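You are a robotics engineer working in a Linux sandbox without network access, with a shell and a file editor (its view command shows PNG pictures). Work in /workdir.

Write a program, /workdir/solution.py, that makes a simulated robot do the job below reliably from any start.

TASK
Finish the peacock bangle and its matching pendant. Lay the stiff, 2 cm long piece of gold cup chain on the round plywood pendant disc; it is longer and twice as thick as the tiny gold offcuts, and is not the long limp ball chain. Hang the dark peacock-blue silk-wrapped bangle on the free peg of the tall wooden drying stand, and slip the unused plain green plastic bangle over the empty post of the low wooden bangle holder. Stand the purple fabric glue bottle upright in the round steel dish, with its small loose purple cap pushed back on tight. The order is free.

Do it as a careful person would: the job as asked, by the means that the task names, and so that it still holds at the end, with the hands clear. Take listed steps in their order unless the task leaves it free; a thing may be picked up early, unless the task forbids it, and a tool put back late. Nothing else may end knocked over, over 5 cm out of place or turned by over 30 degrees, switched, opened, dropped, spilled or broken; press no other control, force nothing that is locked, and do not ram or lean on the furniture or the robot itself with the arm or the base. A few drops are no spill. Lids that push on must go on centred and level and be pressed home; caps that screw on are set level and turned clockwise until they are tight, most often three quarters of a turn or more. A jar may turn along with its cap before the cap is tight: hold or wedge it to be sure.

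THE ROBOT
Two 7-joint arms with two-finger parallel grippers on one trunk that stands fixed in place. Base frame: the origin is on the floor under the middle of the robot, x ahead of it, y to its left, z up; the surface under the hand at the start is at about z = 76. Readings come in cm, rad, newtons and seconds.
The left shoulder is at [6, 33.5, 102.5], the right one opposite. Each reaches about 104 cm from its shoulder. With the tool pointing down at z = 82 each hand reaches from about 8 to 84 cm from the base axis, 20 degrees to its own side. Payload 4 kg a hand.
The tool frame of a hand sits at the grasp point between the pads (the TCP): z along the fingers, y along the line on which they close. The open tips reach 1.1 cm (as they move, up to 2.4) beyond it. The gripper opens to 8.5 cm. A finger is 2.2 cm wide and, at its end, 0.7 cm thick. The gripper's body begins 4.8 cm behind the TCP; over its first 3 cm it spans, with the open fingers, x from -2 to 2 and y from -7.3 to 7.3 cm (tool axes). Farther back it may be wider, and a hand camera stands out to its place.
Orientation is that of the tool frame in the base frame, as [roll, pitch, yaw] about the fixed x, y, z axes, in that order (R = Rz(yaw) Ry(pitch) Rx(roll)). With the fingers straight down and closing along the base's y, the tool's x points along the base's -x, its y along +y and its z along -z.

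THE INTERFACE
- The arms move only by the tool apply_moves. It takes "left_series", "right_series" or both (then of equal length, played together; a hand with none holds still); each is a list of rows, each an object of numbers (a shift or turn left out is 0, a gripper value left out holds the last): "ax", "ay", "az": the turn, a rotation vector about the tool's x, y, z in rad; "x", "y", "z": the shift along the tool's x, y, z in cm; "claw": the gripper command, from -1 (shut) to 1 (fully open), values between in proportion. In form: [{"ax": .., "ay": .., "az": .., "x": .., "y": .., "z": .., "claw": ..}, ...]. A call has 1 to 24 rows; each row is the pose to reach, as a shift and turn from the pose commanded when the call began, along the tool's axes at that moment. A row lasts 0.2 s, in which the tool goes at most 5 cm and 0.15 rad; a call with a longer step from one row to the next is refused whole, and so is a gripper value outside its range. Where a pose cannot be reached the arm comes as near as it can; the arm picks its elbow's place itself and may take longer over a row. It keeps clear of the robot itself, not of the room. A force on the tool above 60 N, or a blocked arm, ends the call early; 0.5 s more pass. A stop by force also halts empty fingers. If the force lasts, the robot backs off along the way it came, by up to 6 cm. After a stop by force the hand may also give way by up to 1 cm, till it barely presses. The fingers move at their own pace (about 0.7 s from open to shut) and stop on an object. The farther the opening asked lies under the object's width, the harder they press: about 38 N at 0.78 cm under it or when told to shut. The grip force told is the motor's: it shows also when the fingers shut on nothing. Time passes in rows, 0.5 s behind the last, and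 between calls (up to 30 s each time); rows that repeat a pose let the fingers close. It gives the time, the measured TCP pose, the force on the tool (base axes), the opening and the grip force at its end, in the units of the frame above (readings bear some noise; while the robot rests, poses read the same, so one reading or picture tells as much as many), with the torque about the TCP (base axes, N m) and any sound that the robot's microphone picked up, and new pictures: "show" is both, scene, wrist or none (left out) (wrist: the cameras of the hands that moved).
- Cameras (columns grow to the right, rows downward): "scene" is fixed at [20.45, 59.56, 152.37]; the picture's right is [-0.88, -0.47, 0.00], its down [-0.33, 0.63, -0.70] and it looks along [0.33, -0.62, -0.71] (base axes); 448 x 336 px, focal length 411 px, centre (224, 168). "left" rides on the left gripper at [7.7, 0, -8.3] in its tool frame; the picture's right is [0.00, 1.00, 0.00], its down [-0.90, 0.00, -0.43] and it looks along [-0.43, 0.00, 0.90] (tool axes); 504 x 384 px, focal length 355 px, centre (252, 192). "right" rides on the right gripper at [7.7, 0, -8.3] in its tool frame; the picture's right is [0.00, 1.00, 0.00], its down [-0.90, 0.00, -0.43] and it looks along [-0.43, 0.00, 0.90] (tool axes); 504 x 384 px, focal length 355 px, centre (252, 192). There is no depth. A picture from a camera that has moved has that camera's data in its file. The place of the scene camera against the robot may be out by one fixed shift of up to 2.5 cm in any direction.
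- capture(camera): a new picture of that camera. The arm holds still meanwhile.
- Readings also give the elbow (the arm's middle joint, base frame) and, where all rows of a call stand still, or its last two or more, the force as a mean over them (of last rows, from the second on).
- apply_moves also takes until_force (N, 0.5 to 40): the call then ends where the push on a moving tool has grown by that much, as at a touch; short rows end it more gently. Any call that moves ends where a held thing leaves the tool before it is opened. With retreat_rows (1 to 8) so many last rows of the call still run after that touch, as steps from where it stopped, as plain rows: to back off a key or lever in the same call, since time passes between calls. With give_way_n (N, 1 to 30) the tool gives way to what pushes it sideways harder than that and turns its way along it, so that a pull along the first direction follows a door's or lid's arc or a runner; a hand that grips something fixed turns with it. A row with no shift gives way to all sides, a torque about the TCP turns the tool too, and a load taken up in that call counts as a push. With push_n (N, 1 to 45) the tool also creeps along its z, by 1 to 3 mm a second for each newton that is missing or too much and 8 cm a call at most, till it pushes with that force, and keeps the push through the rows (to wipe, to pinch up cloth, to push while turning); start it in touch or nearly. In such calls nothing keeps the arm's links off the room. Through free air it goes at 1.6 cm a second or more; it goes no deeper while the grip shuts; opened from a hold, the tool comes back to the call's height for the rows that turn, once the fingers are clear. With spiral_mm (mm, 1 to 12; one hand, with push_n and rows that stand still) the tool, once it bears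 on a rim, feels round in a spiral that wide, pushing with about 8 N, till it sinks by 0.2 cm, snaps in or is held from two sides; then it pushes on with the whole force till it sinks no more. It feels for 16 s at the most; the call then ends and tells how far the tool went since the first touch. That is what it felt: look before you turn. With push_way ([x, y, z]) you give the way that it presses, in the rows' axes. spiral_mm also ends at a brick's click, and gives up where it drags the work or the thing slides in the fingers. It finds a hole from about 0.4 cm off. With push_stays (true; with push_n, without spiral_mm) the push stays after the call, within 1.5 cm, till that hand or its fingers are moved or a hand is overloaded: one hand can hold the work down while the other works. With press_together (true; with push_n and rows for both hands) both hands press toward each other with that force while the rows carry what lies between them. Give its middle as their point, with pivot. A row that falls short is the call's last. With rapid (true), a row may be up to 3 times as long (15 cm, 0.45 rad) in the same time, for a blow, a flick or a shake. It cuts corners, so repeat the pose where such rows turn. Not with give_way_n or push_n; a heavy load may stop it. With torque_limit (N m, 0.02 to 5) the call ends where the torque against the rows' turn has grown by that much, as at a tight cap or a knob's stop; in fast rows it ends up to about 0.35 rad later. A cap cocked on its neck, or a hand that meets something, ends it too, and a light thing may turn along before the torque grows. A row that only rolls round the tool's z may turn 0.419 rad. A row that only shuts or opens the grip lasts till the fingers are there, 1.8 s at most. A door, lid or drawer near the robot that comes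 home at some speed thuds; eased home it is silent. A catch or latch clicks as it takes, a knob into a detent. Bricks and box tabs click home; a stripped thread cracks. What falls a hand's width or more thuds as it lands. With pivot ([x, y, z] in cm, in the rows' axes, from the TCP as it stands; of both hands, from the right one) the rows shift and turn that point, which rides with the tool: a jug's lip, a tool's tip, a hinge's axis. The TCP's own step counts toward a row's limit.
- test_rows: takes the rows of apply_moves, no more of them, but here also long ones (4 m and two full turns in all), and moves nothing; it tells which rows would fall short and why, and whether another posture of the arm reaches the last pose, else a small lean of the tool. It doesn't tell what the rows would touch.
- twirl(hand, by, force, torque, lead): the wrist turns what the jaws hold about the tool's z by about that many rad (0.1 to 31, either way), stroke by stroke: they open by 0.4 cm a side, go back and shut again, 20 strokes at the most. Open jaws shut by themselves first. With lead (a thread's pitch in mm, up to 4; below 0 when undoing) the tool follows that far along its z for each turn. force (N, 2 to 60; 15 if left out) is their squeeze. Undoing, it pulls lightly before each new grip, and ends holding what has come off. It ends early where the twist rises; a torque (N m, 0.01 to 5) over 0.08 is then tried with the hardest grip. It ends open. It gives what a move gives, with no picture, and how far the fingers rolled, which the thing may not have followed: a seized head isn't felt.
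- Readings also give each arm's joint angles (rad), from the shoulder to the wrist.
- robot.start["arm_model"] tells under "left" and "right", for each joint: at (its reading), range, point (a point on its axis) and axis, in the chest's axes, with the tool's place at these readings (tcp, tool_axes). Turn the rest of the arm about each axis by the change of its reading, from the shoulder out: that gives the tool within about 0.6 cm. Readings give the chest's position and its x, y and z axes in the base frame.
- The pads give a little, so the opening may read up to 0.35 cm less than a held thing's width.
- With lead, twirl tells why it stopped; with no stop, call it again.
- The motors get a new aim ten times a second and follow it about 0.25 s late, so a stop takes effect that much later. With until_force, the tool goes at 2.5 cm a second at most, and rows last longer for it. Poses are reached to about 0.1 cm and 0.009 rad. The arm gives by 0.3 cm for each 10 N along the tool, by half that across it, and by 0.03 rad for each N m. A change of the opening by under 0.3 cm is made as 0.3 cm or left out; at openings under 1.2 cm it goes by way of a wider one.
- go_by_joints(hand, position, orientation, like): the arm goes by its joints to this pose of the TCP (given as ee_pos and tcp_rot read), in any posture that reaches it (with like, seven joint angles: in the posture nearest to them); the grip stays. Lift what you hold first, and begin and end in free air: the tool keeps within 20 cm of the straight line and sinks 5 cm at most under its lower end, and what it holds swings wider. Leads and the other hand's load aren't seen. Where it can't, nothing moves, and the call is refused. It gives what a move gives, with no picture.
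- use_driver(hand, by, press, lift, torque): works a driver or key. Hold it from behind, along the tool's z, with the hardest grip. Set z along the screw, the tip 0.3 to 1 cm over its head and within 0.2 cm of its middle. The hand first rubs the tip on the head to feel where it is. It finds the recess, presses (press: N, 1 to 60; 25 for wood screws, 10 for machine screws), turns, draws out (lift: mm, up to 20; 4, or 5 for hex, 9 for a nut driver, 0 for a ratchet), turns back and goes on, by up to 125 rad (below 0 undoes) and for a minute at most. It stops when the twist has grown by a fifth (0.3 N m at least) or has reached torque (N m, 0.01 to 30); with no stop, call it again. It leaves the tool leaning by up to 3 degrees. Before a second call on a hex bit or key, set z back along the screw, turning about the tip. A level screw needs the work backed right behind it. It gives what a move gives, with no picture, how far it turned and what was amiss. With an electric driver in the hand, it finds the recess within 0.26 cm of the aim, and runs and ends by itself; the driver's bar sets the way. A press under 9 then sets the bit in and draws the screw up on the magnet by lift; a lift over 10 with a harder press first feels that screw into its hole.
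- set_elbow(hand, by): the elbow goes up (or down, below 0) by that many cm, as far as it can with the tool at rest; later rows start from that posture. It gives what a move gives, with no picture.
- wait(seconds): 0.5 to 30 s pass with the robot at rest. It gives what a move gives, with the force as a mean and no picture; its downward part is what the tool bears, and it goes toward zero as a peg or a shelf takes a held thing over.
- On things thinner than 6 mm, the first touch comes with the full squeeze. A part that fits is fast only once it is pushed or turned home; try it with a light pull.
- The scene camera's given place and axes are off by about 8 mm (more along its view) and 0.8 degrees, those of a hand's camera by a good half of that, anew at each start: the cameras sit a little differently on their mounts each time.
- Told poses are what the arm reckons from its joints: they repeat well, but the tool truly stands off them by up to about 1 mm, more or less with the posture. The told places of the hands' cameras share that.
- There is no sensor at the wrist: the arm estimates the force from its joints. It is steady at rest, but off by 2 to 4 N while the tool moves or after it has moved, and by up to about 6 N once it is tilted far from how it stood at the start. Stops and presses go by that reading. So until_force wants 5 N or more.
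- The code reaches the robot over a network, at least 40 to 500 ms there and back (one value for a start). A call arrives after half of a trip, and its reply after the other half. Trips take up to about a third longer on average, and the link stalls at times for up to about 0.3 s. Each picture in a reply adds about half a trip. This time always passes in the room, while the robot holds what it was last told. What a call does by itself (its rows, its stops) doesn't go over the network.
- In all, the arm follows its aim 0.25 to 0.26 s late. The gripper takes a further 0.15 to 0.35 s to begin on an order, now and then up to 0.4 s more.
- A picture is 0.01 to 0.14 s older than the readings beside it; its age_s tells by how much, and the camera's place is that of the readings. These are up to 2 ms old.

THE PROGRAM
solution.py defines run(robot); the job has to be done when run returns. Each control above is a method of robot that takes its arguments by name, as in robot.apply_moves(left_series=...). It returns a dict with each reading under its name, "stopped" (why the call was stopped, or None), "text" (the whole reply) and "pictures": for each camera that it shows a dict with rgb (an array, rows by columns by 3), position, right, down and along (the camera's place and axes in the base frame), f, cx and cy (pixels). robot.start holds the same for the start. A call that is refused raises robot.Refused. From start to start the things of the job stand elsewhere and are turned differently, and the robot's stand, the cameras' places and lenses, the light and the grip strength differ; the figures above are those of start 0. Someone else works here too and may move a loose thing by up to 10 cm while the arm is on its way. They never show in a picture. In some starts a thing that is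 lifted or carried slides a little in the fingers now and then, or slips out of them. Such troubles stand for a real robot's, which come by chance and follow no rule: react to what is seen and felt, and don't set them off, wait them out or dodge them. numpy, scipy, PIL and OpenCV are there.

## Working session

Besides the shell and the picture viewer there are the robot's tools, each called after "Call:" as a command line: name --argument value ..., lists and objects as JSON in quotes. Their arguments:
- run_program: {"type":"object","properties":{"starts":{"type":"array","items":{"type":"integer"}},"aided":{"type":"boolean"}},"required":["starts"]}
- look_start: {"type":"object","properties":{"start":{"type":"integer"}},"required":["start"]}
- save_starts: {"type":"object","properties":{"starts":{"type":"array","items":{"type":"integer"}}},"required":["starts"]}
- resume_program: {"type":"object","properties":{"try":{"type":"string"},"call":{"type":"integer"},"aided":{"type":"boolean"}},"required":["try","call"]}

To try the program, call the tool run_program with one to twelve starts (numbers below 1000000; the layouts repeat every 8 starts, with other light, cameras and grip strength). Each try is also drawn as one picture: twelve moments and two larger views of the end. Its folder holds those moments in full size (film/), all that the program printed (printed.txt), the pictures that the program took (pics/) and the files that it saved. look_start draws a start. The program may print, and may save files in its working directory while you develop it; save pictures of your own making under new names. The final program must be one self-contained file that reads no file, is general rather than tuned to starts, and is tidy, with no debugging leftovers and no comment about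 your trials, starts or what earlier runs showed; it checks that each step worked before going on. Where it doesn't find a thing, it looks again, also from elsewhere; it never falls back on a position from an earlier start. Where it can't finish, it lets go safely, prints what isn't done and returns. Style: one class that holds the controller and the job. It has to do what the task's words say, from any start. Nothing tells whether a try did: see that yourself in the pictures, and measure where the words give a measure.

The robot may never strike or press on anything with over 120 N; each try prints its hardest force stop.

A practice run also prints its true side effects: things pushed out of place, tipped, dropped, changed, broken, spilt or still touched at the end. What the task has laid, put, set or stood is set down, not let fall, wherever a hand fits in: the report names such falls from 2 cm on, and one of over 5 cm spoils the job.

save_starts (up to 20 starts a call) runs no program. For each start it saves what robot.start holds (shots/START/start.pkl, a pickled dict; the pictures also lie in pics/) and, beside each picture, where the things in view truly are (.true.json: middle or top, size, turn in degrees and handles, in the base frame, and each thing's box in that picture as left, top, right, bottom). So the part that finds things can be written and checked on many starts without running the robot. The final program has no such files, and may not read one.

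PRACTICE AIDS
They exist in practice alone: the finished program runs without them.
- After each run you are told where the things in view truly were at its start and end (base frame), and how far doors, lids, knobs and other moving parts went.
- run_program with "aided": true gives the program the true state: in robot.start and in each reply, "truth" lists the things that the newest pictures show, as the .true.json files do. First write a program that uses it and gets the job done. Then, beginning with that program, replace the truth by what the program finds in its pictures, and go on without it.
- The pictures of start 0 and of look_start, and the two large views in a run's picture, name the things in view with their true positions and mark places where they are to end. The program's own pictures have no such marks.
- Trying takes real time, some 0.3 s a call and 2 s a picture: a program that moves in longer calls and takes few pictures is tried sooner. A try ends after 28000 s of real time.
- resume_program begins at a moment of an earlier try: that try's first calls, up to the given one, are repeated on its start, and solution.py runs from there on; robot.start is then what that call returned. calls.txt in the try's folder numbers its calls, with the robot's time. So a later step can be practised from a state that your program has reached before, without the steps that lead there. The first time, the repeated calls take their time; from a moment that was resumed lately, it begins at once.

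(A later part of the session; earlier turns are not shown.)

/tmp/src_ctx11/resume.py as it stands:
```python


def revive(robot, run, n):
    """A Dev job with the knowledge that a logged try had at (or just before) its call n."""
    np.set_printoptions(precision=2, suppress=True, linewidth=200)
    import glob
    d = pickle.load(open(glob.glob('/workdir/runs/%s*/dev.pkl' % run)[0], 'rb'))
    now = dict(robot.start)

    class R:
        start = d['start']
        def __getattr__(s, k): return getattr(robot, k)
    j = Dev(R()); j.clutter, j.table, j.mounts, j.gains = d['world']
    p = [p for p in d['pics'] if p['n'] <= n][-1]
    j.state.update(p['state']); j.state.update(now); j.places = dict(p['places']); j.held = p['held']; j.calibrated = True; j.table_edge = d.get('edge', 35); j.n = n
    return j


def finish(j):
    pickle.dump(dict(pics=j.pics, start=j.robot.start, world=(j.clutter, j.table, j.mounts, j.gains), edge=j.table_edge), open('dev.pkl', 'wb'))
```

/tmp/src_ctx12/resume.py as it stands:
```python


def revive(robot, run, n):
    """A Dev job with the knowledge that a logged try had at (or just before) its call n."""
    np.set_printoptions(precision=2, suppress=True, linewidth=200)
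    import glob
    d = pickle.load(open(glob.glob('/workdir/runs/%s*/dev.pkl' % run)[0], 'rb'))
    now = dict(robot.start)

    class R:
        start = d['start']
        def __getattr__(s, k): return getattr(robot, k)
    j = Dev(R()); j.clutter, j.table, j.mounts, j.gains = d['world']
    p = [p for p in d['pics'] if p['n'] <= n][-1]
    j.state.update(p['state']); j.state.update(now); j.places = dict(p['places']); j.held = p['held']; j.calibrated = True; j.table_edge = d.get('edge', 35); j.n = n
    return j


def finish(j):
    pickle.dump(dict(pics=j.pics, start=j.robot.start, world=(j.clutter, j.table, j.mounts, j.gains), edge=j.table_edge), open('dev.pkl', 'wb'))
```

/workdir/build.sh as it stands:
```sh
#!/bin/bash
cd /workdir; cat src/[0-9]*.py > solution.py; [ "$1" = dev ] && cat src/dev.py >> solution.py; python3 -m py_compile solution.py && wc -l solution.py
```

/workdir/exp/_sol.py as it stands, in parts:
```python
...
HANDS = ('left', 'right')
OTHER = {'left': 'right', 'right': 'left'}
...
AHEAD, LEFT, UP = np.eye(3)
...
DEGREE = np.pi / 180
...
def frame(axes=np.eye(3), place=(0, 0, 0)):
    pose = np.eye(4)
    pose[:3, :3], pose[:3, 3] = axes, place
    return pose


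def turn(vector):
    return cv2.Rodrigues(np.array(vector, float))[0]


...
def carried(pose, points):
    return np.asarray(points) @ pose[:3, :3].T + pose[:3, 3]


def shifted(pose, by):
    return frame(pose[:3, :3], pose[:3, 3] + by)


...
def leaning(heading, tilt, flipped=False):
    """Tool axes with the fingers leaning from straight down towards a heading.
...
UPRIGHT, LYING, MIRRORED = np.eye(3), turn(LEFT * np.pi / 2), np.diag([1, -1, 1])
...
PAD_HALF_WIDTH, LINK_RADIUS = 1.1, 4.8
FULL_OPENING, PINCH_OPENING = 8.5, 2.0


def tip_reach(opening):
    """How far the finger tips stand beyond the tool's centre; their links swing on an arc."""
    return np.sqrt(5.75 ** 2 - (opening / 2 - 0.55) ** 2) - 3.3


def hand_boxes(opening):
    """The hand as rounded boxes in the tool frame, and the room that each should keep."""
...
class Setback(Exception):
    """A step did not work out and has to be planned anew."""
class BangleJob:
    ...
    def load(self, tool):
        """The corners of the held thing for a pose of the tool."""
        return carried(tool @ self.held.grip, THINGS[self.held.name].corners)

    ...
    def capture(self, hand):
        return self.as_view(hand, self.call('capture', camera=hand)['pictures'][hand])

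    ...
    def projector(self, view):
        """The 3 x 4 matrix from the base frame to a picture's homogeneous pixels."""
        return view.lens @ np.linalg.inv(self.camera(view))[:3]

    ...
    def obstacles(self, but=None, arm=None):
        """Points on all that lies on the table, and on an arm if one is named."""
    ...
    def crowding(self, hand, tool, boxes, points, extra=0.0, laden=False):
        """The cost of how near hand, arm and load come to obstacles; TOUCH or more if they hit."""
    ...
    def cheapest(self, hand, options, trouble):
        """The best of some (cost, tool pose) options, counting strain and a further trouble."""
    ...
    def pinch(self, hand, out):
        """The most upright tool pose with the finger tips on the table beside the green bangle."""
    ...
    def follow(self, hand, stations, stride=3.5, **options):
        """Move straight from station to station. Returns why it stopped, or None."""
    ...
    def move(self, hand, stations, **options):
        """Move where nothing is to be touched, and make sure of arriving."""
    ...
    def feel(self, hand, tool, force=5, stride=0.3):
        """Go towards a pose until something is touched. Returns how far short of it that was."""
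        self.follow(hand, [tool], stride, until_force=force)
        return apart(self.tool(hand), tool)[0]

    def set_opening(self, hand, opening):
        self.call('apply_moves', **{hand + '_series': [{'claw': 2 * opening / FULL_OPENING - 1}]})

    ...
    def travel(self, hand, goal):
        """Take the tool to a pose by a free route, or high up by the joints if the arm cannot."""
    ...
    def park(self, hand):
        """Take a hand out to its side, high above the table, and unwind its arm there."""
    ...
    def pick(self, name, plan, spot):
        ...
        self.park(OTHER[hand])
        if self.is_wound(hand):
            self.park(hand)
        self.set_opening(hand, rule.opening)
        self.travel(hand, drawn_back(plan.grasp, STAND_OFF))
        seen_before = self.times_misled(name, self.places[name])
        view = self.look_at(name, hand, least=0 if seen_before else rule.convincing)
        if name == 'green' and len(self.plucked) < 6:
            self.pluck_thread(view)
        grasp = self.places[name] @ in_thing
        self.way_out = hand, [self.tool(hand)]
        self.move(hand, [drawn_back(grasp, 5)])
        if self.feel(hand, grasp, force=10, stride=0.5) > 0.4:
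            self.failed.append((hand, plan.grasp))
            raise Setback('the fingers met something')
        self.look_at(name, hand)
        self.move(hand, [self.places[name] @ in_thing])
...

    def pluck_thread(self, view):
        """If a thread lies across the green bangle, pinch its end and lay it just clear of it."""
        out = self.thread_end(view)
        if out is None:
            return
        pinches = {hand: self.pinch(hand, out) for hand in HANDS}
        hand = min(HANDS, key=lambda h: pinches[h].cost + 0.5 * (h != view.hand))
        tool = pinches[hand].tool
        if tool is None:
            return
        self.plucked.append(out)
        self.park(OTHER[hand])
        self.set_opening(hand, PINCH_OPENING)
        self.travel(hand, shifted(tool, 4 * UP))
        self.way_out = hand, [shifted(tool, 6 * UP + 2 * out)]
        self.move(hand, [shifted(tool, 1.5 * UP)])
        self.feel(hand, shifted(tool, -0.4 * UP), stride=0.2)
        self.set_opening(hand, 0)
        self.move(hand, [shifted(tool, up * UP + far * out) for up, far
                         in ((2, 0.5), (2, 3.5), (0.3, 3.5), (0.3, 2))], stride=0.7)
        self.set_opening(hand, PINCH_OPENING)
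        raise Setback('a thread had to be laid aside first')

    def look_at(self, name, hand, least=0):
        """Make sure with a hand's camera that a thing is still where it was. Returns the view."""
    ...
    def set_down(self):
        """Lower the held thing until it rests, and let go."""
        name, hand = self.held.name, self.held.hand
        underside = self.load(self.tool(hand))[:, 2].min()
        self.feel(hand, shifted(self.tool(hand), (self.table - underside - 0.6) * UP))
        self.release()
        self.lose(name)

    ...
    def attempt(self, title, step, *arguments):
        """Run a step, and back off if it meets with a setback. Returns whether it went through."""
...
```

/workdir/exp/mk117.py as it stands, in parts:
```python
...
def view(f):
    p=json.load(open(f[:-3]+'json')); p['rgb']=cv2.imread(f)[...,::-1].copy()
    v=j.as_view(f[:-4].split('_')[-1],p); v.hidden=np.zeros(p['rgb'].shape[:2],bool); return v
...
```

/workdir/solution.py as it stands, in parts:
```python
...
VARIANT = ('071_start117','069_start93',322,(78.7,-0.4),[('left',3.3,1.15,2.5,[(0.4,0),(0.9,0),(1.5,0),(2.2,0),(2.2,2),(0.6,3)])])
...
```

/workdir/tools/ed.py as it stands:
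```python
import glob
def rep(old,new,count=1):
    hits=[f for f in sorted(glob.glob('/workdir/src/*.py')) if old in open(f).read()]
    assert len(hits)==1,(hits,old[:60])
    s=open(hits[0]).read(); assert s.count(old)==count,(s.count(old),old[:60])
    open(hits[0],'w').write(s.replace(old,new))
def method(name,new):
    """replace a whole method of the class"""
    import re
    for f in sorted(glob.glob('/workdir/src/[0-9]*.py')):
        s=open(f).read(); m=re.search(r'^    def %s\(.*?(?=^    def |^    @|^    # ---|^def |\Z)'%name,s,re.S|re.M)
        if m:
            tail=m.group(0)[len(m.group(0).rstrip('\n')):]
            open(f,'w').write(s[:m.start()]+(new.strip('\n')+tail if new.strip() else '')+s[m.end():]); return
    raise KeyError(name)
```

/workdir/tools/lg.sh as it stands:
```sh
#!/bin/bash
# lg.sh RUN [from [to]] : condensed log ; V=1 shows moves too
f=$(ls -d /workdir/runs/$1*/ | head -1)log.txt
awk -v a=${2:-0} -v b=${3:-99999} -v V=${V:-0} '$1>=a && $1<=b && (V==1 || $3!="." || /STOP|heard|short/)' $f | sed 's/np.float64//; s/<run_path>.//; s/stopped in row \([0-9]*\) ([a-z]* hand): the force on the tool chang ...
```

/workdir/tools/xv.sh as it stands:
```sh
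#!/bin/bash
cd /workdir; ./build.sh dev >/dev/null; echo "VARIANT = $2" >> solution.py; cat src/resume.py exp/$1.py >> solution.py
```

View /workdir/view/a.png

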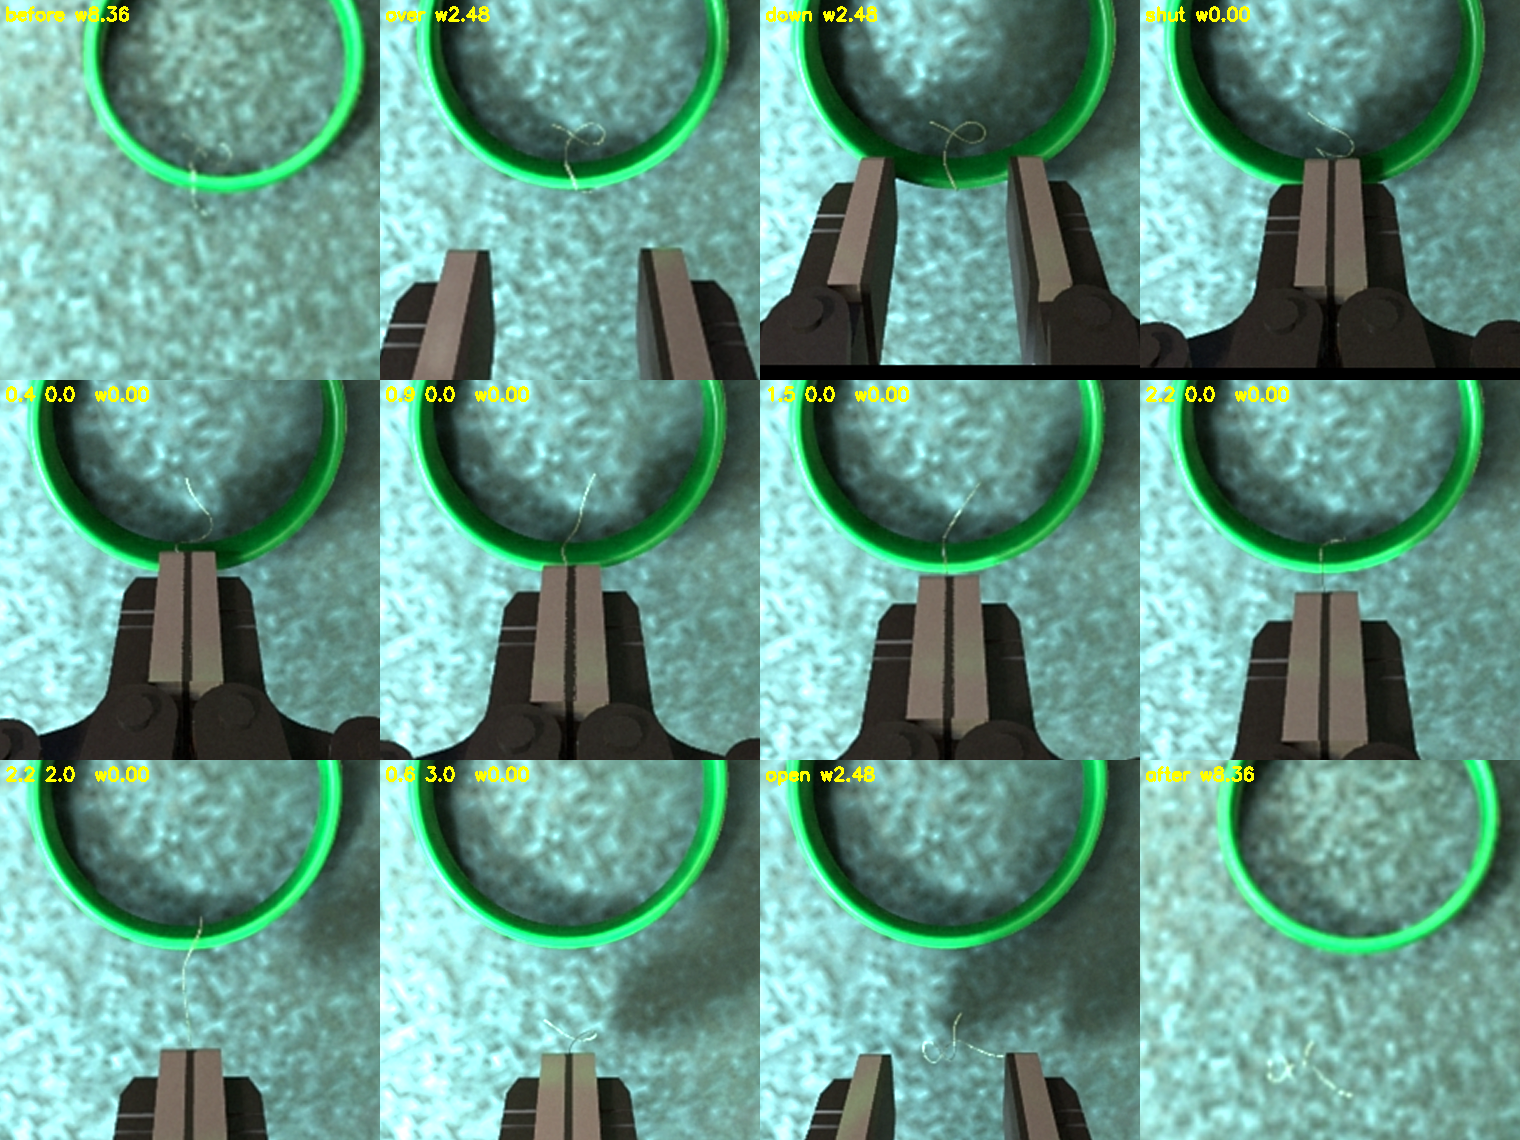

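```bash
cd /workdir && python3 - <<'EOF'
import sys
sys.path.insert(0,'tools')
from ed import *
rep("""FULL_OPENING, PINCH_OPENING = 8.5, 2.0
""","""FULL_OPENING, PINCH_OPENING = 8.5, 2.0
PINCHES = ((4.65, 0), (3.3, 1.0))                            # beside a bangle's wall, and on top
""")
method('pinch','''    def pinch(self, hand, out, radius, height):
        """The most upright tool pose with the finger tips at one side of the green bangle."""
        middle = self.places['green'][:3, 3]
        upright = [leaning(np.arctan2(-out[1], -out[0]), 0, flipped) for flipped in (False, True)]
        lean = np.cross(middle - self.arms[hand].shoulder, UP)
        points, boxes, options = self.obstacles(but='green'), hand_boxes(PINCH_OPENING), []
        for axes, tilt in itertools.product(upright, np.arange(0, 25, 2)):
            axes = turn(tilt * DEGREE * lean / np.linalg.norm(lean)) @ axes
            tips = middle + radius * out
            tips[2] = self.table + height + abs(axes[2, :2]) @ [PAD_HALF_WIDTH, PINCH_OPENING / 2]
            options.append((tilt / 3, frame(axes, tips - tip_reach(0) * axes[:, 2])))
        return self.cheapest(hand, options, lambda tool: self.crowding(hand, tool, boxes, points))
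''')
method('pluck_thread','''    def pluck_thread(self, view):
        """If a thread lies across the green bangle, pinch it and lay it just clear of the wall."""
        out = self.thread_end(view)
        if out is None:
            return
        radius, height = PINCHES[len(self.plucked) % 2]
        pinches = {hand: self.pinch(hand, out, radius, height) for hand in HANDS}
        hand = min(HANDS, key=lambda h: pinches[h].cost + 0.5 * (h != view.hand))
        tool = pinches[hand].tool
        if tool is None:
            return
        self.plucked.append(out)
        self.park(OTHER[hand])
        self.set_opening(hand, PINCH_OPENING)
        self.travel(hand, shifted(tool, 4 * UP))
        self.way_out = hand, [shifted(tool, 6 * UP + 2 * out)]
        self.move(hand, [shifted(tool, 1.5 * UP)])
        self.feel(hand, shifted(tool, -0.4 * UP), stride=0.2)
        self.set_opening(hand, 0)
        way = ((2, 0.5), (2, 3.5), (0.3 - height, 3.5), (0.3 - height, 2))
        self.follow(hand, [shifted(tool, up * UP + far * out) for up, far in way], stride=0.5)
        self.set_opening(hand, PINCH_OPENING)
        raise Setback('a thread had to be laid aside first')
''')
EOF
cat > exp/x20.py <<'EOF'


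def run(robot):
    CAL, LIKE, N, PLACE, BEFORE = VARIANT
    j = revive(robot, LIKE, N); j.n = 0; j.capped = True
    j.mounts, j.gains, j.table = pickle.load(open(f'/workdir/exp/cal_{CAL}.pkl', 'rb'))
    j.places['green'] = frame(UPRIGHT, [*PLACE, j.table + 0.6]); ims = []
    j.plucked = [turn(UP * a * DEGREE)[:, 0] for a in BEFORE]
    c0 = j.places['green'][:3, 3] + 3.4 * turn(UP * 150 * DEGREE)[:, 0]
    def snap(v, tag):
        s = carried(j.projector(v), np.array([c0]))[0]; p = s[:2] / s[2]; k = 150 / (5.5 * v.lens[0, 0] / s[2])
        im = cv2.warpAffine(v.rgb[..., ::-1], np.array([[k, 0, 150 - k * p[0]], [0, k, 150 - k * p[1]]]), (300, 300), flags=cv2.INTER_CUBIC)
        im = np.clip(im * 1.5, 0, 255).astype(np.uint8); cv2.putText(im, tag, (3, 16), 0, 0.55, (0, 255, 255), 2); ims.append(im)
    true_end = j.thread_end
    def thread_end(v):
        w = true_end(v); snap(v, '-' if w is None else '%.0f' % np.degrees(np.arctan2(w[1], w[0]))); return w
    j.thread_end = thread_end
    try:
        for _ in range(7):
            if not j.held:
                j.attempt('find', j.find, 'green'); j.attempt('green', j.take, 'green')
        if j.held:
            h = j.held.hand; j.set_down(); snap(j.capture(h), 'end')
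    finally:
        ims += [np.zeros_like(ims[0])] * (6 - len(ims))
        cv2.imwrite('/workdir/view/s%d.png' % time.time(), np.hstack(ims[:5] + ims[-1:] if len(ims) > 6 else ims))
EOF
rm -f view/s1*.png; tools/xv.sh x20 "('071_start117','069_start93',322,(78.7,-0.4),[144])"; awk 'length>100' src/[0-9]*.py
```

```text
(no output)
```

Call:
resume_program --try "071_start117" --call 255

```text
start 117: the program ran to its end; ended at 592 s after 60 calls; force stops 0; side effects: none; picture: runs/074_start117/film.png
truly, at the start (base frame, cm): gold cup chain middle [76.3, 29.7, 76.2], turned 6.0 degrees; plywood pendant disc middle [50.1, 22.2, 76.1], turned -3.0 degrees; peacock silk bangle middle [80.1, 19.2, 76.6], turned -90.0 degrees; drying peg top [55.0, -25.5, 92.7], turned -90.0 degrees; plastic bangle middle [78.6, -0.4, 76.6], turned -90.0 degrees; front bangle post top [52.4, 36.0, 77.4], turned -90.0 degrees; fabric glue bottle middle [73.2, 5.3, 77.9], turned 94.0 degrees; steel dish middle [93.2, -8.5, 77.6], turned -83.0 degrees; beaded silk bangle middle [53.2, -14.5, 89.7], turned -90.0 degrees; beaded silk bangle middle [55.6, -14.5, 89.7], turned -90.0 degrees; beaded silk bangle middle [58.0, -14.5, 89.7], turned -90.0 degrees; plastic bangle middle [61.5, 36.1, 82.9], turned -18.0 degrees; plastic bangle middle [61.7, 35.9, 81.7], turned -36.0 degrees; plastic bangle middle [61.6, 36.1, 80.5], turned -54.0 degrees; plastic bangle middle [61.4, 35.8, 79.3], turned -72.0 degrees; bangle holder middle [57.0, 36.0, 80.6], turned -90.0 degrees
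truly, at the end (base frame, cm): gold cup chain middle [76.3, 29.7, 76.2], turned 6.0 degrees; plywood pendant disc middle [50.1, 22.2, 76.1], turned -3.0 degrees; peacock silk bangle middle [80.1, 19.2, 76.6], turned -90.0 degrees; plastic bangle middle [79.0, -0.7, 76.6], turned -90.0 degrees; front bangle post top [52.4, 36.0, 77.4], turned -90.0 degrees; fabric glue bottle middle [93.2, -8.5, 84.0], turned -180.0 degrees; steel dish middle [93.2, -8.5, 77.6], turned -83.0 degrees; thread wisp middle [76.9, 0.6, 76.0]; thread scrap middle [82.8, 0.9, 76.0]; silk thread spool middle [85.3, 3.0, 77.4], turned 166.0 degrees; silver thread end middle [84.2, 10.3, 76.0]; silk thread spool middle [89.0, 5.1, 77.4], turned 165.0 degrees; teal thread end middle [88.7, 1.3, 76.1]; gold ball chain middle [77.3, 15.1, 76.1]; gold chain offcut middle [82.2, 14.6, 76.1], turned -90.0 degrees; green stone strip middle [83.1, 14.3, 76.1], turned -164.0 degrees
truly, parts that move: tweezer leg turns from 0 (shut) to 5 (open) degrees: -0 at the start, -0 to -0 on the way, -0 at the end; kitchen scale tare button slides from 0 (shut) to 2 (open) mm: -0 at the start, -0 to -0 on the way, -0 at the end
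green: a thread had to be laid aside first
green: a thread had to be laid aside first
```

Call:
resume_program --try "071_start117" --call 255

```text
start 117: the program ran to its end; ended at 666 s after 106 calls; force stops 0; side effects: none; picture: runs/075_start117/film.png
truly, at the start (base frame, cm): gold cup chain middle [76.3, 29.7, 76.2], turned 6.0 degrees; plywood pendant disc middle [50.1, 22.2, 76.1], turned -3.0 degrees; peacock silk bangle middle [80.1, 19.2, 76.6], turned -90.0 degrees; drying peg top [55.0, -25.5, 92.7], turned -90.0 degrees; plastic bangle middle [78.6, -0.4, 76.6], turned -90.0 degrees; front bangle post top [52.4, 36.0, 77.4], turned -90.0 degrees; fabric glue bottle middle [73.2, 5.3, 77.9], turned 94.0 degrees; steel dish middle [93.2, -8.5, 77.6], turned -83.0 degrees; beaded silk bangle middle [53.2, -14.5, 89.7], turned -90.0 degrees; beaded silk bangle middle [55.6, -14.5, 89.7], turned -90.0 degrees; beaded silk bangle middle [58.0, -14.5, 89.7], turned -90.0 degrees; plastic bangle middle [61.5, 36.1, 82.9], turned -18.0 degrees; plastic bangle middle [61.7, 35.9, 81.7], turned -36.0 degrees; plastic bangle middle [61.6, 36.1, 80.5], turned -54.0 degrees; plastic bangle middle [61.4, 35.8, 79.3], turned -72.0 degrees; bangle holder middle [57.0, 36.0, 80.6], turned -90.0 degrees
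truly, at the end (base frame, cm): gold cup chain middle [76.3, 29.7, 76.2], turned 6.0 degrees; plywood pendant disc middle [50.1, 22.2, 76.1], turned -3.0 degrees; peacock silk bangle middle [80.1, 19.2, 76.6], turned -90.0 degrees; drying peg top [55.0, -25.5, 92.7], turned -90.0 degrees; plastic bangle middle [78.2, 0.5, 76.6], turned -90.0 degrees; front bangle post top [52.4, 36.0, 77.4], turned -90.0 degrees; fabric glue bottle middle [93.2, -8.5, 84.0], turned -180.0 degrees; steel dish middle [93.2, -8.5, 77.6], turned -83.0 degrees; thread wisp middle [74.8, 0.5, 76.3]; silk thread spool middle [85.3, 3.0, 77.4], turned 166.0 degrees; gold ball chain middle [77.3, 15.1, 76.1]; silver thread end middle [84.2, 10.3, 76.0]; pearl bead chain middle [72.9, 17.4, 76.1]; silk thread spool middle [89.0, 5.1, 77.4], turned 165.0 degrees; teal thread end middle [88.7, 1.3, 76.1]; gold chain offcut middle [82.2, 14.6, 76.1], turned -90.0 degrees
truly, parts that move: tweezer leg turns from 0 (shut) to 5 (open) degrees: -0 at the start, -0 to -0 on the way, -0 at the end; kitchen scale tare button slides from 0 (shut) to 2 (open) mm: -0 at the start, -0 to -0 on the way, -0 at the end
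green: a thread had to be laid aside first
green: a thread hangs on it
green: a thread had to be laid aside first
green: the green bangle has moved
green: a thread had to be laid aside first
green: the green bangle has moved
green: a thread hangs on it
```

Call:
resume_program --try "071_start117" --call 255

```text
start 117: the program ran to its end; ended at 765 s after 145 calls; force stops 0; side effects: none; picture: runs/076_start117/film.png
truly, at the start (base frame, cm): gold cup chain middle [76.3, 29.7, 76.2], turned 6.0 degrees; plywood pendant disc middle [50.1, 22.2, 76.1], turned -3.0 degrees; peacock silk bangle middle [80.1, 19.2, 76.6], turned -90.0 degrees; drying peg top [55.0, -25.5, 92.7], turned -90.0 degrees; plastic bangle middle [78.6, -0.4, 76.6], turned -90.0 degrees; front bangle post top [52.4, 36.0, 77.4], turned -90.0 degrees; fabric glue bottle middle [73.2, 5.3, 77.9], turned 94.0 degrees; steel dish middle [93.2, -8.5, 77.6], turned -83.0 degrees; beaded silk bangle middle [53.2, -14.5, 89.7], turned -90.0 degrees; beaded silk bangle middle [55.6, -14.5, 89.7], turned -90.0 degrees; beaded silk bangle middle [58.0, -14.5, 89.7], turned -90.0 degrees; plastic bangle middle [61.5, 36.1, 82.9], turned -18.0 degrees; plastic bangle middle [61.7, 35.9, 81.7], turned -36.0 degrees; plastic bangle middle [61.6, 36.1, 80.5], turned -54.0 degrees; plastic bangle middle [61.4, 35.8, 79.3], turned -72.0 degrees; bangle holder middle [57.0, 36.0, 80.6], turned -90.0 degrees
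truly, at the end (base frame, cm): gold cup chain middle [76.3, 29.7, 76.2], turned 6.0 degrees; plywood pendant disc middle [50.1, 22.2, 76.1], turned -3.0 degrees; peacock silk bangle middle [80.1, 19.2, 76.6], turned -90.0 degrees; drying peg top [55.0, -25.5, 92.7], turned -90.0 degrees; plastic bangle middle [78.6, 0.8, 76.6], turned -93.0 degrees; front bangle post top [52.4, 36.0, 77.4], turned -90.0 degrees; fabric glue bottle middle [93.2, -8.5, 84.0], turned -180.0 degrees; steel dish middle [93.2, -8.5, 77.6], turned -83.0 degrees; thread wisp middle [76.2, 0.2, 76.1]; thread scrap middle [82.8, 0.9, 76.0]; silk thread spool middle [85.3, 3.0, 77.4], turned 166.0 degrees; silver thread end middle [84.2, 10.3, 76.0]; gold ball chain middle [77.3, 15.1, 76.1]; silk thread spool middle [89.0, 5.1, 77.4], turned 165.0 degrees; pearl bead chain middle [72.9, 17.4, 76.1]; gold chain offcut middle [82.2, 14.6, 76.1], turned -90.0 degrees
truly, parts that move: tweezer leg turns from 0 (shut) to 5 (open) degrees: -0 at the start, -0 to -0 on the way, -0 at the end; kitchen scale tare button slides from 0 (shut) to 2 (open) mm: -0 at the start, -0 to -0 on the way, -0 at the end
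green: a thread had to be laid aside first
green: a thread had to be laid aside first
green: a thread had to be laid aside first
green: a thread hangs on it
green: a thread had to be laid aside first
green: a thread had to be laid aside first
```

```bash
cd /workdir && python3 - <<'EOF'
import glob,cv2,numpy as np
fs=sorted(glob.glob('view/s1*.png')); print(fs)
cv2.imwrite('view/a.png',np.vstack([cv2.imread(f) for f in fs]))
EOF
for r in 074 075 076; do echo == $r; V=1 W=150 tools/lg.sh $r | grep -E "until_force|w0.00|SETBACK" | cut -c1-175; done
```

```text
['view/s1798394192.png', 'view/s1798394597.png', 'view/s1798395059.png']
== 074
 14 496 . l 12 {'until_force': 5} [75.42 1.15 79.54] hd-26 t10 w2.00 g0.2 F [0 1 2] q [0.5 1.3 0.2 0.5 -0.2 1.2 0.] e116 
 15 498 . l 1 [75.38 1.13 79.54] hd-26 t10 w0.00 g27.9 F [0 1 2] q [0.5 1.3 0.1 0.5 -0.2 1.2 0.] e115 
 16 499 . l 23 [75.09 1.28 80.62] hd-22 t10 w0.00 g30.2 F [-2 1 -2] q [0.5 1.2 0.2 0.5 -0.1 1.2 0.] e116 STOP stopped in row 4 (left hand): the held t
 17 500 SETBACK green a thread had to be laid aside first
 35 540 . r 12 {'until_force': 5} [78.92 -5.41 78.74] hd25 t14 w1.96 g0.1 F [-1 -2 3] q [0.2 1.3 -0.6 0.5 0.6 1.1 1.2] e114 
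 36 542 . r 1 [78.91 -5.4 78.47] hd25 t14 w0.00 g30.5 F [-2 0 1] q [0.2 1.3 -0.6 0.6 0.6 1.1 1.2] e114 
 37 547 . r 22 [79.17 -7.33 79.02] hd25 t14 w0.00 g30.3 F [0 -2 -2] q [0.2 1.3 -0.7 0.6 0.7 1.1 1.2] e115 
 38 548 SETBACK green a thread had to be laid aside first
 51 580 . l 13 {'until_force': 10} [78.91 -0.54 78.29] hd-46 t27 w8.36 g0.1 F [-2 0 0] q [0.4 1.2 -0. 0.8 -0.3 0.7 0.6] e119 
 57 588 . l 15 {'until_force': 5} [78.87 -0.55 78.25] hd-45 t27 w6.76 g38.0 F [0 -2 0] q [0.4 1.2 -0. 0.8 -0.3 0.7 0.6] e119 STOP r14 touch
== 075
 14 496 . l 12 {'until_force': 5} [75.47 1.17 79.55] hd-26 t10 w2.00 g0.1 F [-1 1 2] q [0.5 1.3 0.2 0.5 -0.2 1.2 0.] e115 
 15 498 . l 1 [75.41 1.11 79.53] hd-24 t10 w0.00 g27.3 F [-1 0 3] q [0.5 1.3 0.2 0.5 -0.2 1.2 0.] e116 
 16 499 . l 23 [75.15 1.31 80.55] hd-26 t10 w0.00 g30.4 F [-1 0 -1] q [0.5 1.2 0.2 0.5 -0.2 1.2 0.] e116 STOP stopped in row 4 (left hand): the held t
 17 501 SETBACK green a thread had to be laid aside first
 30 531 . r 12 {'until_force': 10} [78.59 -0.31 78.32] hd-15 t35 w8.36 g0.0 F [-1 -1 -1] q [0.6 1.2 -0. 0.9 0.7 0.8 -1.3] e118 
 36 540 . r 14 {'until_force': 5} [78.76 -0.32 78.32] hd-14 t35 w6.85 g37.9 F [0 -1 0] q [0.6 1.2 -0. 0.9 0.7 0.8 -1.3] e118 STOP r13 touch
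 38 543 SETBACK green a thread hangs on it
 61 584 . r 12 {'until_force': 5} [74.01 -0.25 78.59] hd25 t8 w2.00 g0.1 F [-1 -2 2] q [0.5 1.3 0.3 0.5 -0.3 1.3 -0.4] e115 STOP r11 touch
 62 585 . r 1 [74. -0.25 78.59] hd25 t8 w0.00 g30.5 F [-1 -2 1] q [0.5 1.3 0.3 0.5 -0.3 1.3 -0.4] e115 
 63 590 . r 22 [72.08 -0.22 79.02] hd25 t8 w0.00 g31.2 F [0 -2 -1] q [0.5 1.2 0.3 0.6 -0.3 1.2 -0.4] e118 
 64 591 SETBACK green a thread had to be laid aside first
 70 603 SETBACK green the green bangle has moved
 81 622 . r 12 {'until_force': 5} [74.06 -0.01 79.6] hd26 t8 w2.04 g0.4 F [-2 -1 2] q [0.5 1.3 0.2 0.5 -0.2 1.3 -0.5] e115 
 82 623 . r 1 [74.05 -0.03 79.52] hd25 t8 w0.00 g28.0 F [0 -2 2] q [0.5 1.3 0.2 0.5 -0.2 1.3 -0.5] e115 
 83 624 . r 23 [73.64 -0.09 80.46] hd26 t8 w0.00 g26.7 F [-1 -1 0] q [0.5 1.2 0.2 0.5 -0.2 1.3 -0.5] e116 STOP stopped in row 3 (right hand): the held
 84 626 SETBACK green a thread had to be laid aside first
 90 638 SETBACK green the green bangle has moved
 97 652 . r 13 {'until_force': 10} [77.9 0.63 78.31] hd-15 t35 w8.32 g0.0 F [0 -2 0] q [0.8 1.2 0.6 0.9 -0. 0.7 -0.9] e117 
103 661 . r 14 {'until_force': 5} [77.99 0.65 78.34] hd-15 t35 w6.85 g37.3 F [-1 -1 0] q [0.8 1.2 0.5 0.9 -0. 0.7 -0.9] e117 STOP r13 touch
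105 664 SETBACK green a thread hangs on it
== 076
 14 498 . l 12 {'until_force': 5} [75.43 1.14 79.53] hd-25 t10 w2.00 g0.0 F [-1 0 2] q [0.5 1.2 0.2 0.5 -0.2 1.2 0.] e116 
 15 500 . l 1 [75.41 1.14 79.54] hd-26 t10 w0.00 g27.9 F [-2 0 3] q [0.5 1.2 0.2 0.5 -0.2 1.2 0.] e116 
 16 501 . l 23 [75.16 1.24 80.53] hd-26 t10 w0.00 g30.8 F [0 -1 0] q [0.5 1.2 0.2 0.5 -0.2 1.2 0.] e116 STOP stopped in row 3 (left hand): the held th
 17 502 SETBACK green a thread had to be laid aside first
 38 554 . l 12 {'until_force': 5} [74.22 1.8 78.59] hd-25 t8 w2.00 g0.2 F [-1 0 4] q [0.5 1.2 0.1 0.5 -0.1 1.2 0.1] e116 
 39 556 . l 1 [74.19 1.58 78.58] hd-24 t8 w0.00 g30.6 F [0 -2 4] q [0.5 1.2 0.1 0.5 -0.1 1.2 0.1] e116 
 40 560 . l 20 [72.34 2.78 78.7] hd-23 t8 w0.00 g29.4 F [0 1 0] q [0.5 1.2 0.2 0.7 -0.2 1.1 0.1] e119 
 41 562 SETBACK green a thread had to be laid aside first
 58 598 . r 12 {'until_force': 5} [74.97 -0.46 79.58] hd24 t10 w1.96 g0.0 F [0 -1 2] q [0.4 1.3 -0.4 0.5 0.4 1.2 -0.6] e115 
 59 600 . r 1 [75.01 -0.48 79.51] hd22 t10 w0.00 g27.3 F [0 -2 4] q [0.4 1.3 -0.4 0.5 0.4 1.2 -0.6] e115 
 60 601 . r 23 [74.67 -0.52 80.81] hd24 t10 w0.00 g30.4 F [-1 -1 -1] q [0.4 1.2 -0.4 0.5 0.4 1.2 -0.6] e116 STOP stopped in row 4 (right hand): the he
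 61 602 SETBACK green a thread had to be laid aside first
 69 619 . r 12 {'until_force': 10} [78. 0.03 78.27] hd-15 t35 w8.32 g0.0 F [0 -1 -1] q [0.6 1.2 0. 0.9 0.6 0.8 -1.3] e119 
 75 628 . r 14 {'until_force': 5} [78.13 0.17 78.3] hd-15 t35 w6.85 g37.2 F [1 -2 -1] q [0.6 1.2 0. 0.9 0.7 0.8 -1.3] e118 STOP r13 touch
 77 631 SETBACK green a thread hangs on it
109 697 . r 12 {'until_force': 5} [73.41 0.11 78.61] hd24 t8 w2.00 g0.3 F [-2 -1 1] q [0.4 1.3 -0.3 0.5 0.4 1.3 -0.6] e115 STOP r12 touch
110 698 . r 1 [73.41 0.12 78.6] hd24 t8 w0.00 g29.3 F [-1 -1 0] q [0.4 1.3 -0.3 0.5 0.4 1.3 -0.6] e115 
111 703 . r 22 [71.45 0.25 78.99] hd24 t8 w0.00 g29.3 F [-2 -2 -1] q [0.4 1.2 -0.3 0.7 0.3 1.2 -0.6] e118 
112 705 SETBACK green a thread had to be laid aside first
124 727 . r 12 {'until_force': 5} [74.76 0.04 79.56] hd24 t10 w2.04 g0.5 F [-1 -2 3] q [0.4 1.3 -0.3 0.5 0.3 1.2 -0.6] e115 
125 728 . r 1 [74.69 0.01 79.48] hd24 t10 w0.00 g27.2 F [-1 -1 1] q [0.4 1.3 -0.3 0.5 0.3 1.2 -0.6] e115 
126 733 . r 21 [72.27 0.2 79.04] hd26 t10 w0.00 g27.4 F [-2 0 -2] q [0.4 1.2 -0.3 0.7 0.3 1.1 -0.6] e118 
127 735 . r 3 [72.67 0.17 79.04] hd26 t10 w0.00 g26.8 F [1 0 0] q [0.4 1.2 -0.3 0.7 0.3 1.1 -0.6] e118 
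128 736 SETBACK green a thread had to be laid aside first
136 753 . r 12 {'until_force': 10} [78.34 0.93 78.28] hd-15 t35 w8.32 g0.1 F [0 0 0] q [0.6 1.2 0. 0.8 0.6 0.8 -1.3] e118 
142 761 . r 14 {'until_force': 5} [78.4 0.87 78.29] hd-14 t35 w6.80 g37.6 F [0 -3 2] q [0.6 1.2 0. 0.8 0.6 0.8 -1.2] e118 STOP r13 touch
```

View /workdir/view/a.png

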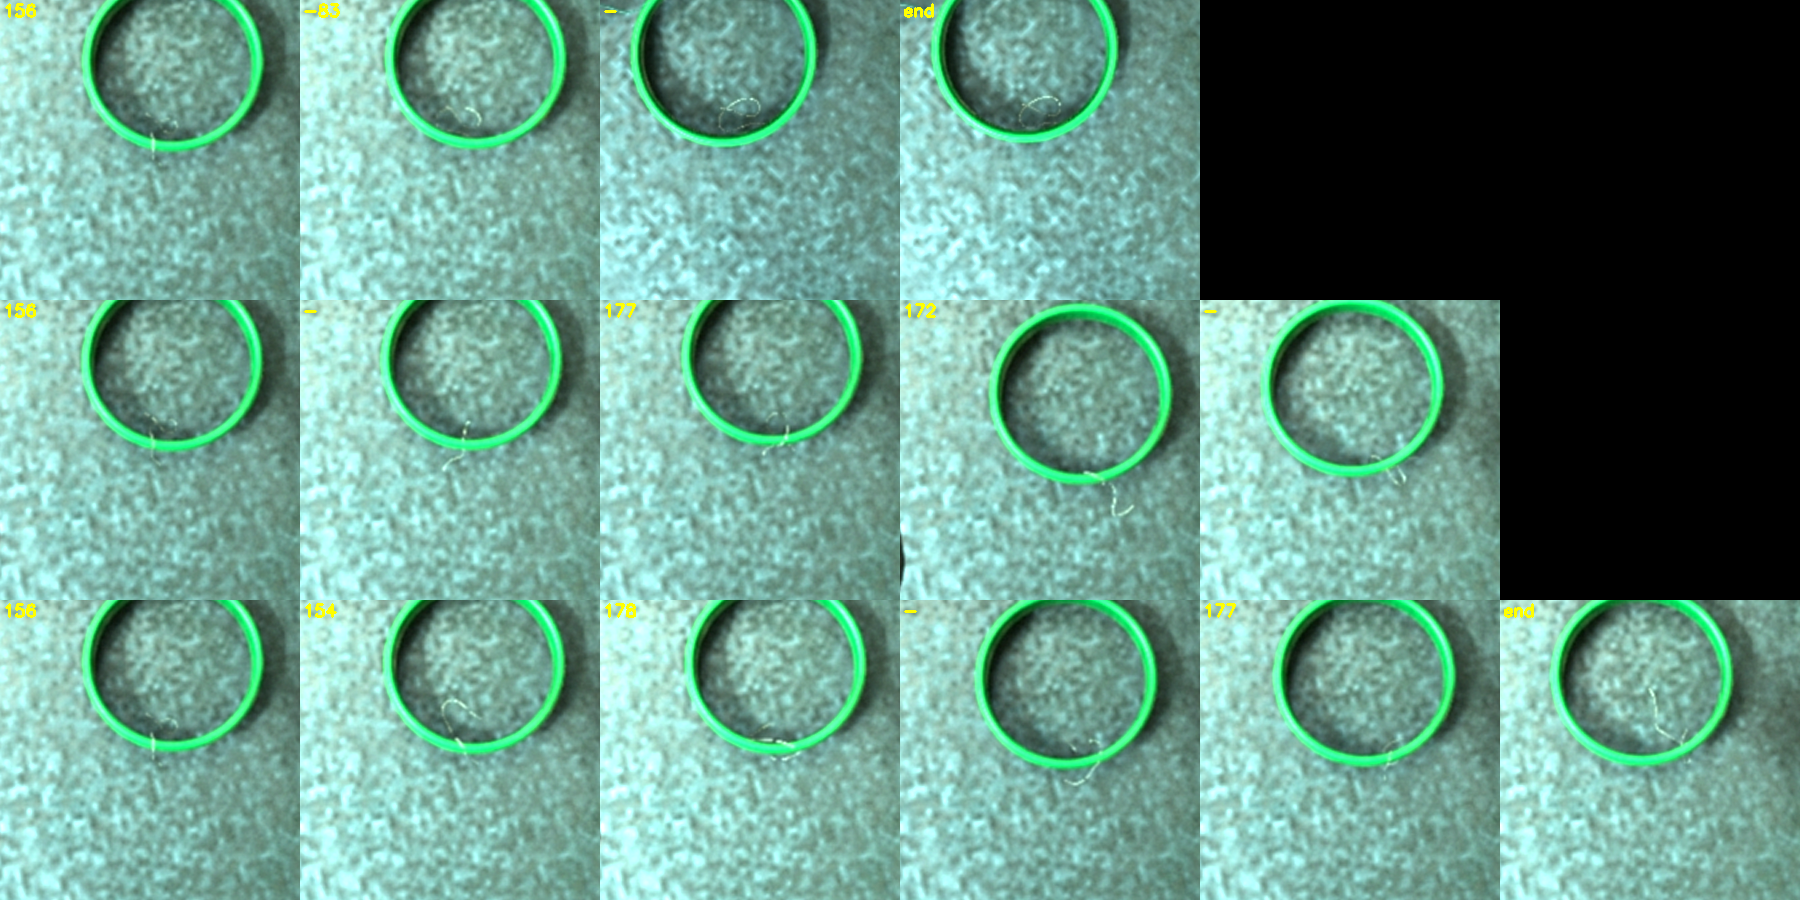

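```bash
cd /workdir; ls; ls src; wc -l src/*.py; diff /tmp/solution_071.py runs/071_start106/solution.py && echo same; cat build.sh
```

```text
__pycache__
build.sh
exp
pics
runs
shots
solution.py
src
start0
tools
view
1_head.py
2_core.py
3_vision.py
4_plan.py
5_move.py
6_job.py
dev.py
resume.py
  393 src/1_head.py
   91 src/2_core.py
  367 src/3_vision.py
  232 src/4_plan.py
  225 src/5_move.py
  416 src/6_job.py
   90 src/dev.py
   20 src/resume.py
 1834 total
same
#!/bin/bash
cd /workdir; cat src/[0-9]*.py > solution.py; [ "$1" = dev ] && cat src/dev.py >> solution.py; python3 -m py_compile solution.py && wc -l solution.py
```

```bash
cd /workdir; cp solution.py /tmp/solution_x20.py; ./build.sh; diff /tmp/solution_071.py solution.py; cp /tmp/solution_071.py solution.py
```

```text
1724 solution.py
310a311
> PINCHES = ((4.65, 0), (3.3, 1.0))                            # beside a bangle's wall, and on top
1046,1047c1047,1048
<     def pinch(self, hand, out):
<         """The most upright tool pose with the finger tips on the table beside the green bangle."""
---
>     def pinch(self, hand, out, radius, height):
>         """The most upright tool pose with the finger tips at one side of the green bangle."""
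1054,1055c1055,1056
<             tips = middle + (3.55 + PAD_HALF_WIDTH) * out
<             tips[2] = self.table + abs(axes[2, :2]) @ [PAD_HALF_WIDTH, PINCH_OPENING / 2]
---
>             tips = middle + radius * out
>             tips[2] = self.table + height + abs(axes[2, :2]) @ [PAD_HALF_WIDTH, PINCH_OPENING / 2]
1456c1457
<         """If a thread lies across the green bangle, pinch its end and lay it just clear of it."""
---
>         """If a thread lies across the green bangle, pinch it and lay it just clear of the wall."""
1460c1461,1462
<         pinches = {hand: self.pinch(hand, out) for hand in HANDS}
---
>         radius, height = PINCHES[len(self.plucked) % 2]
>         pinches = {hand: self.pinch(hand, out, radius, height) for hand in HANDS}
1473,1474c1475,1476
<         self.move(hand, [shifted(tool, up * UP + far * out) for up, far
<                          in ((2, 0.5), (2, 3.5), (0.3, 3.5), (0.3, 2))], stride=0.7)
---
>         way = ((2, 0.5), (2, 3.5), (0.3 - height, 3.5), (0.3 - height, 2))
>         self.follow(hand, [shifted(tool, up * UP + far * out) for up, far in way], stride=0.5)
```

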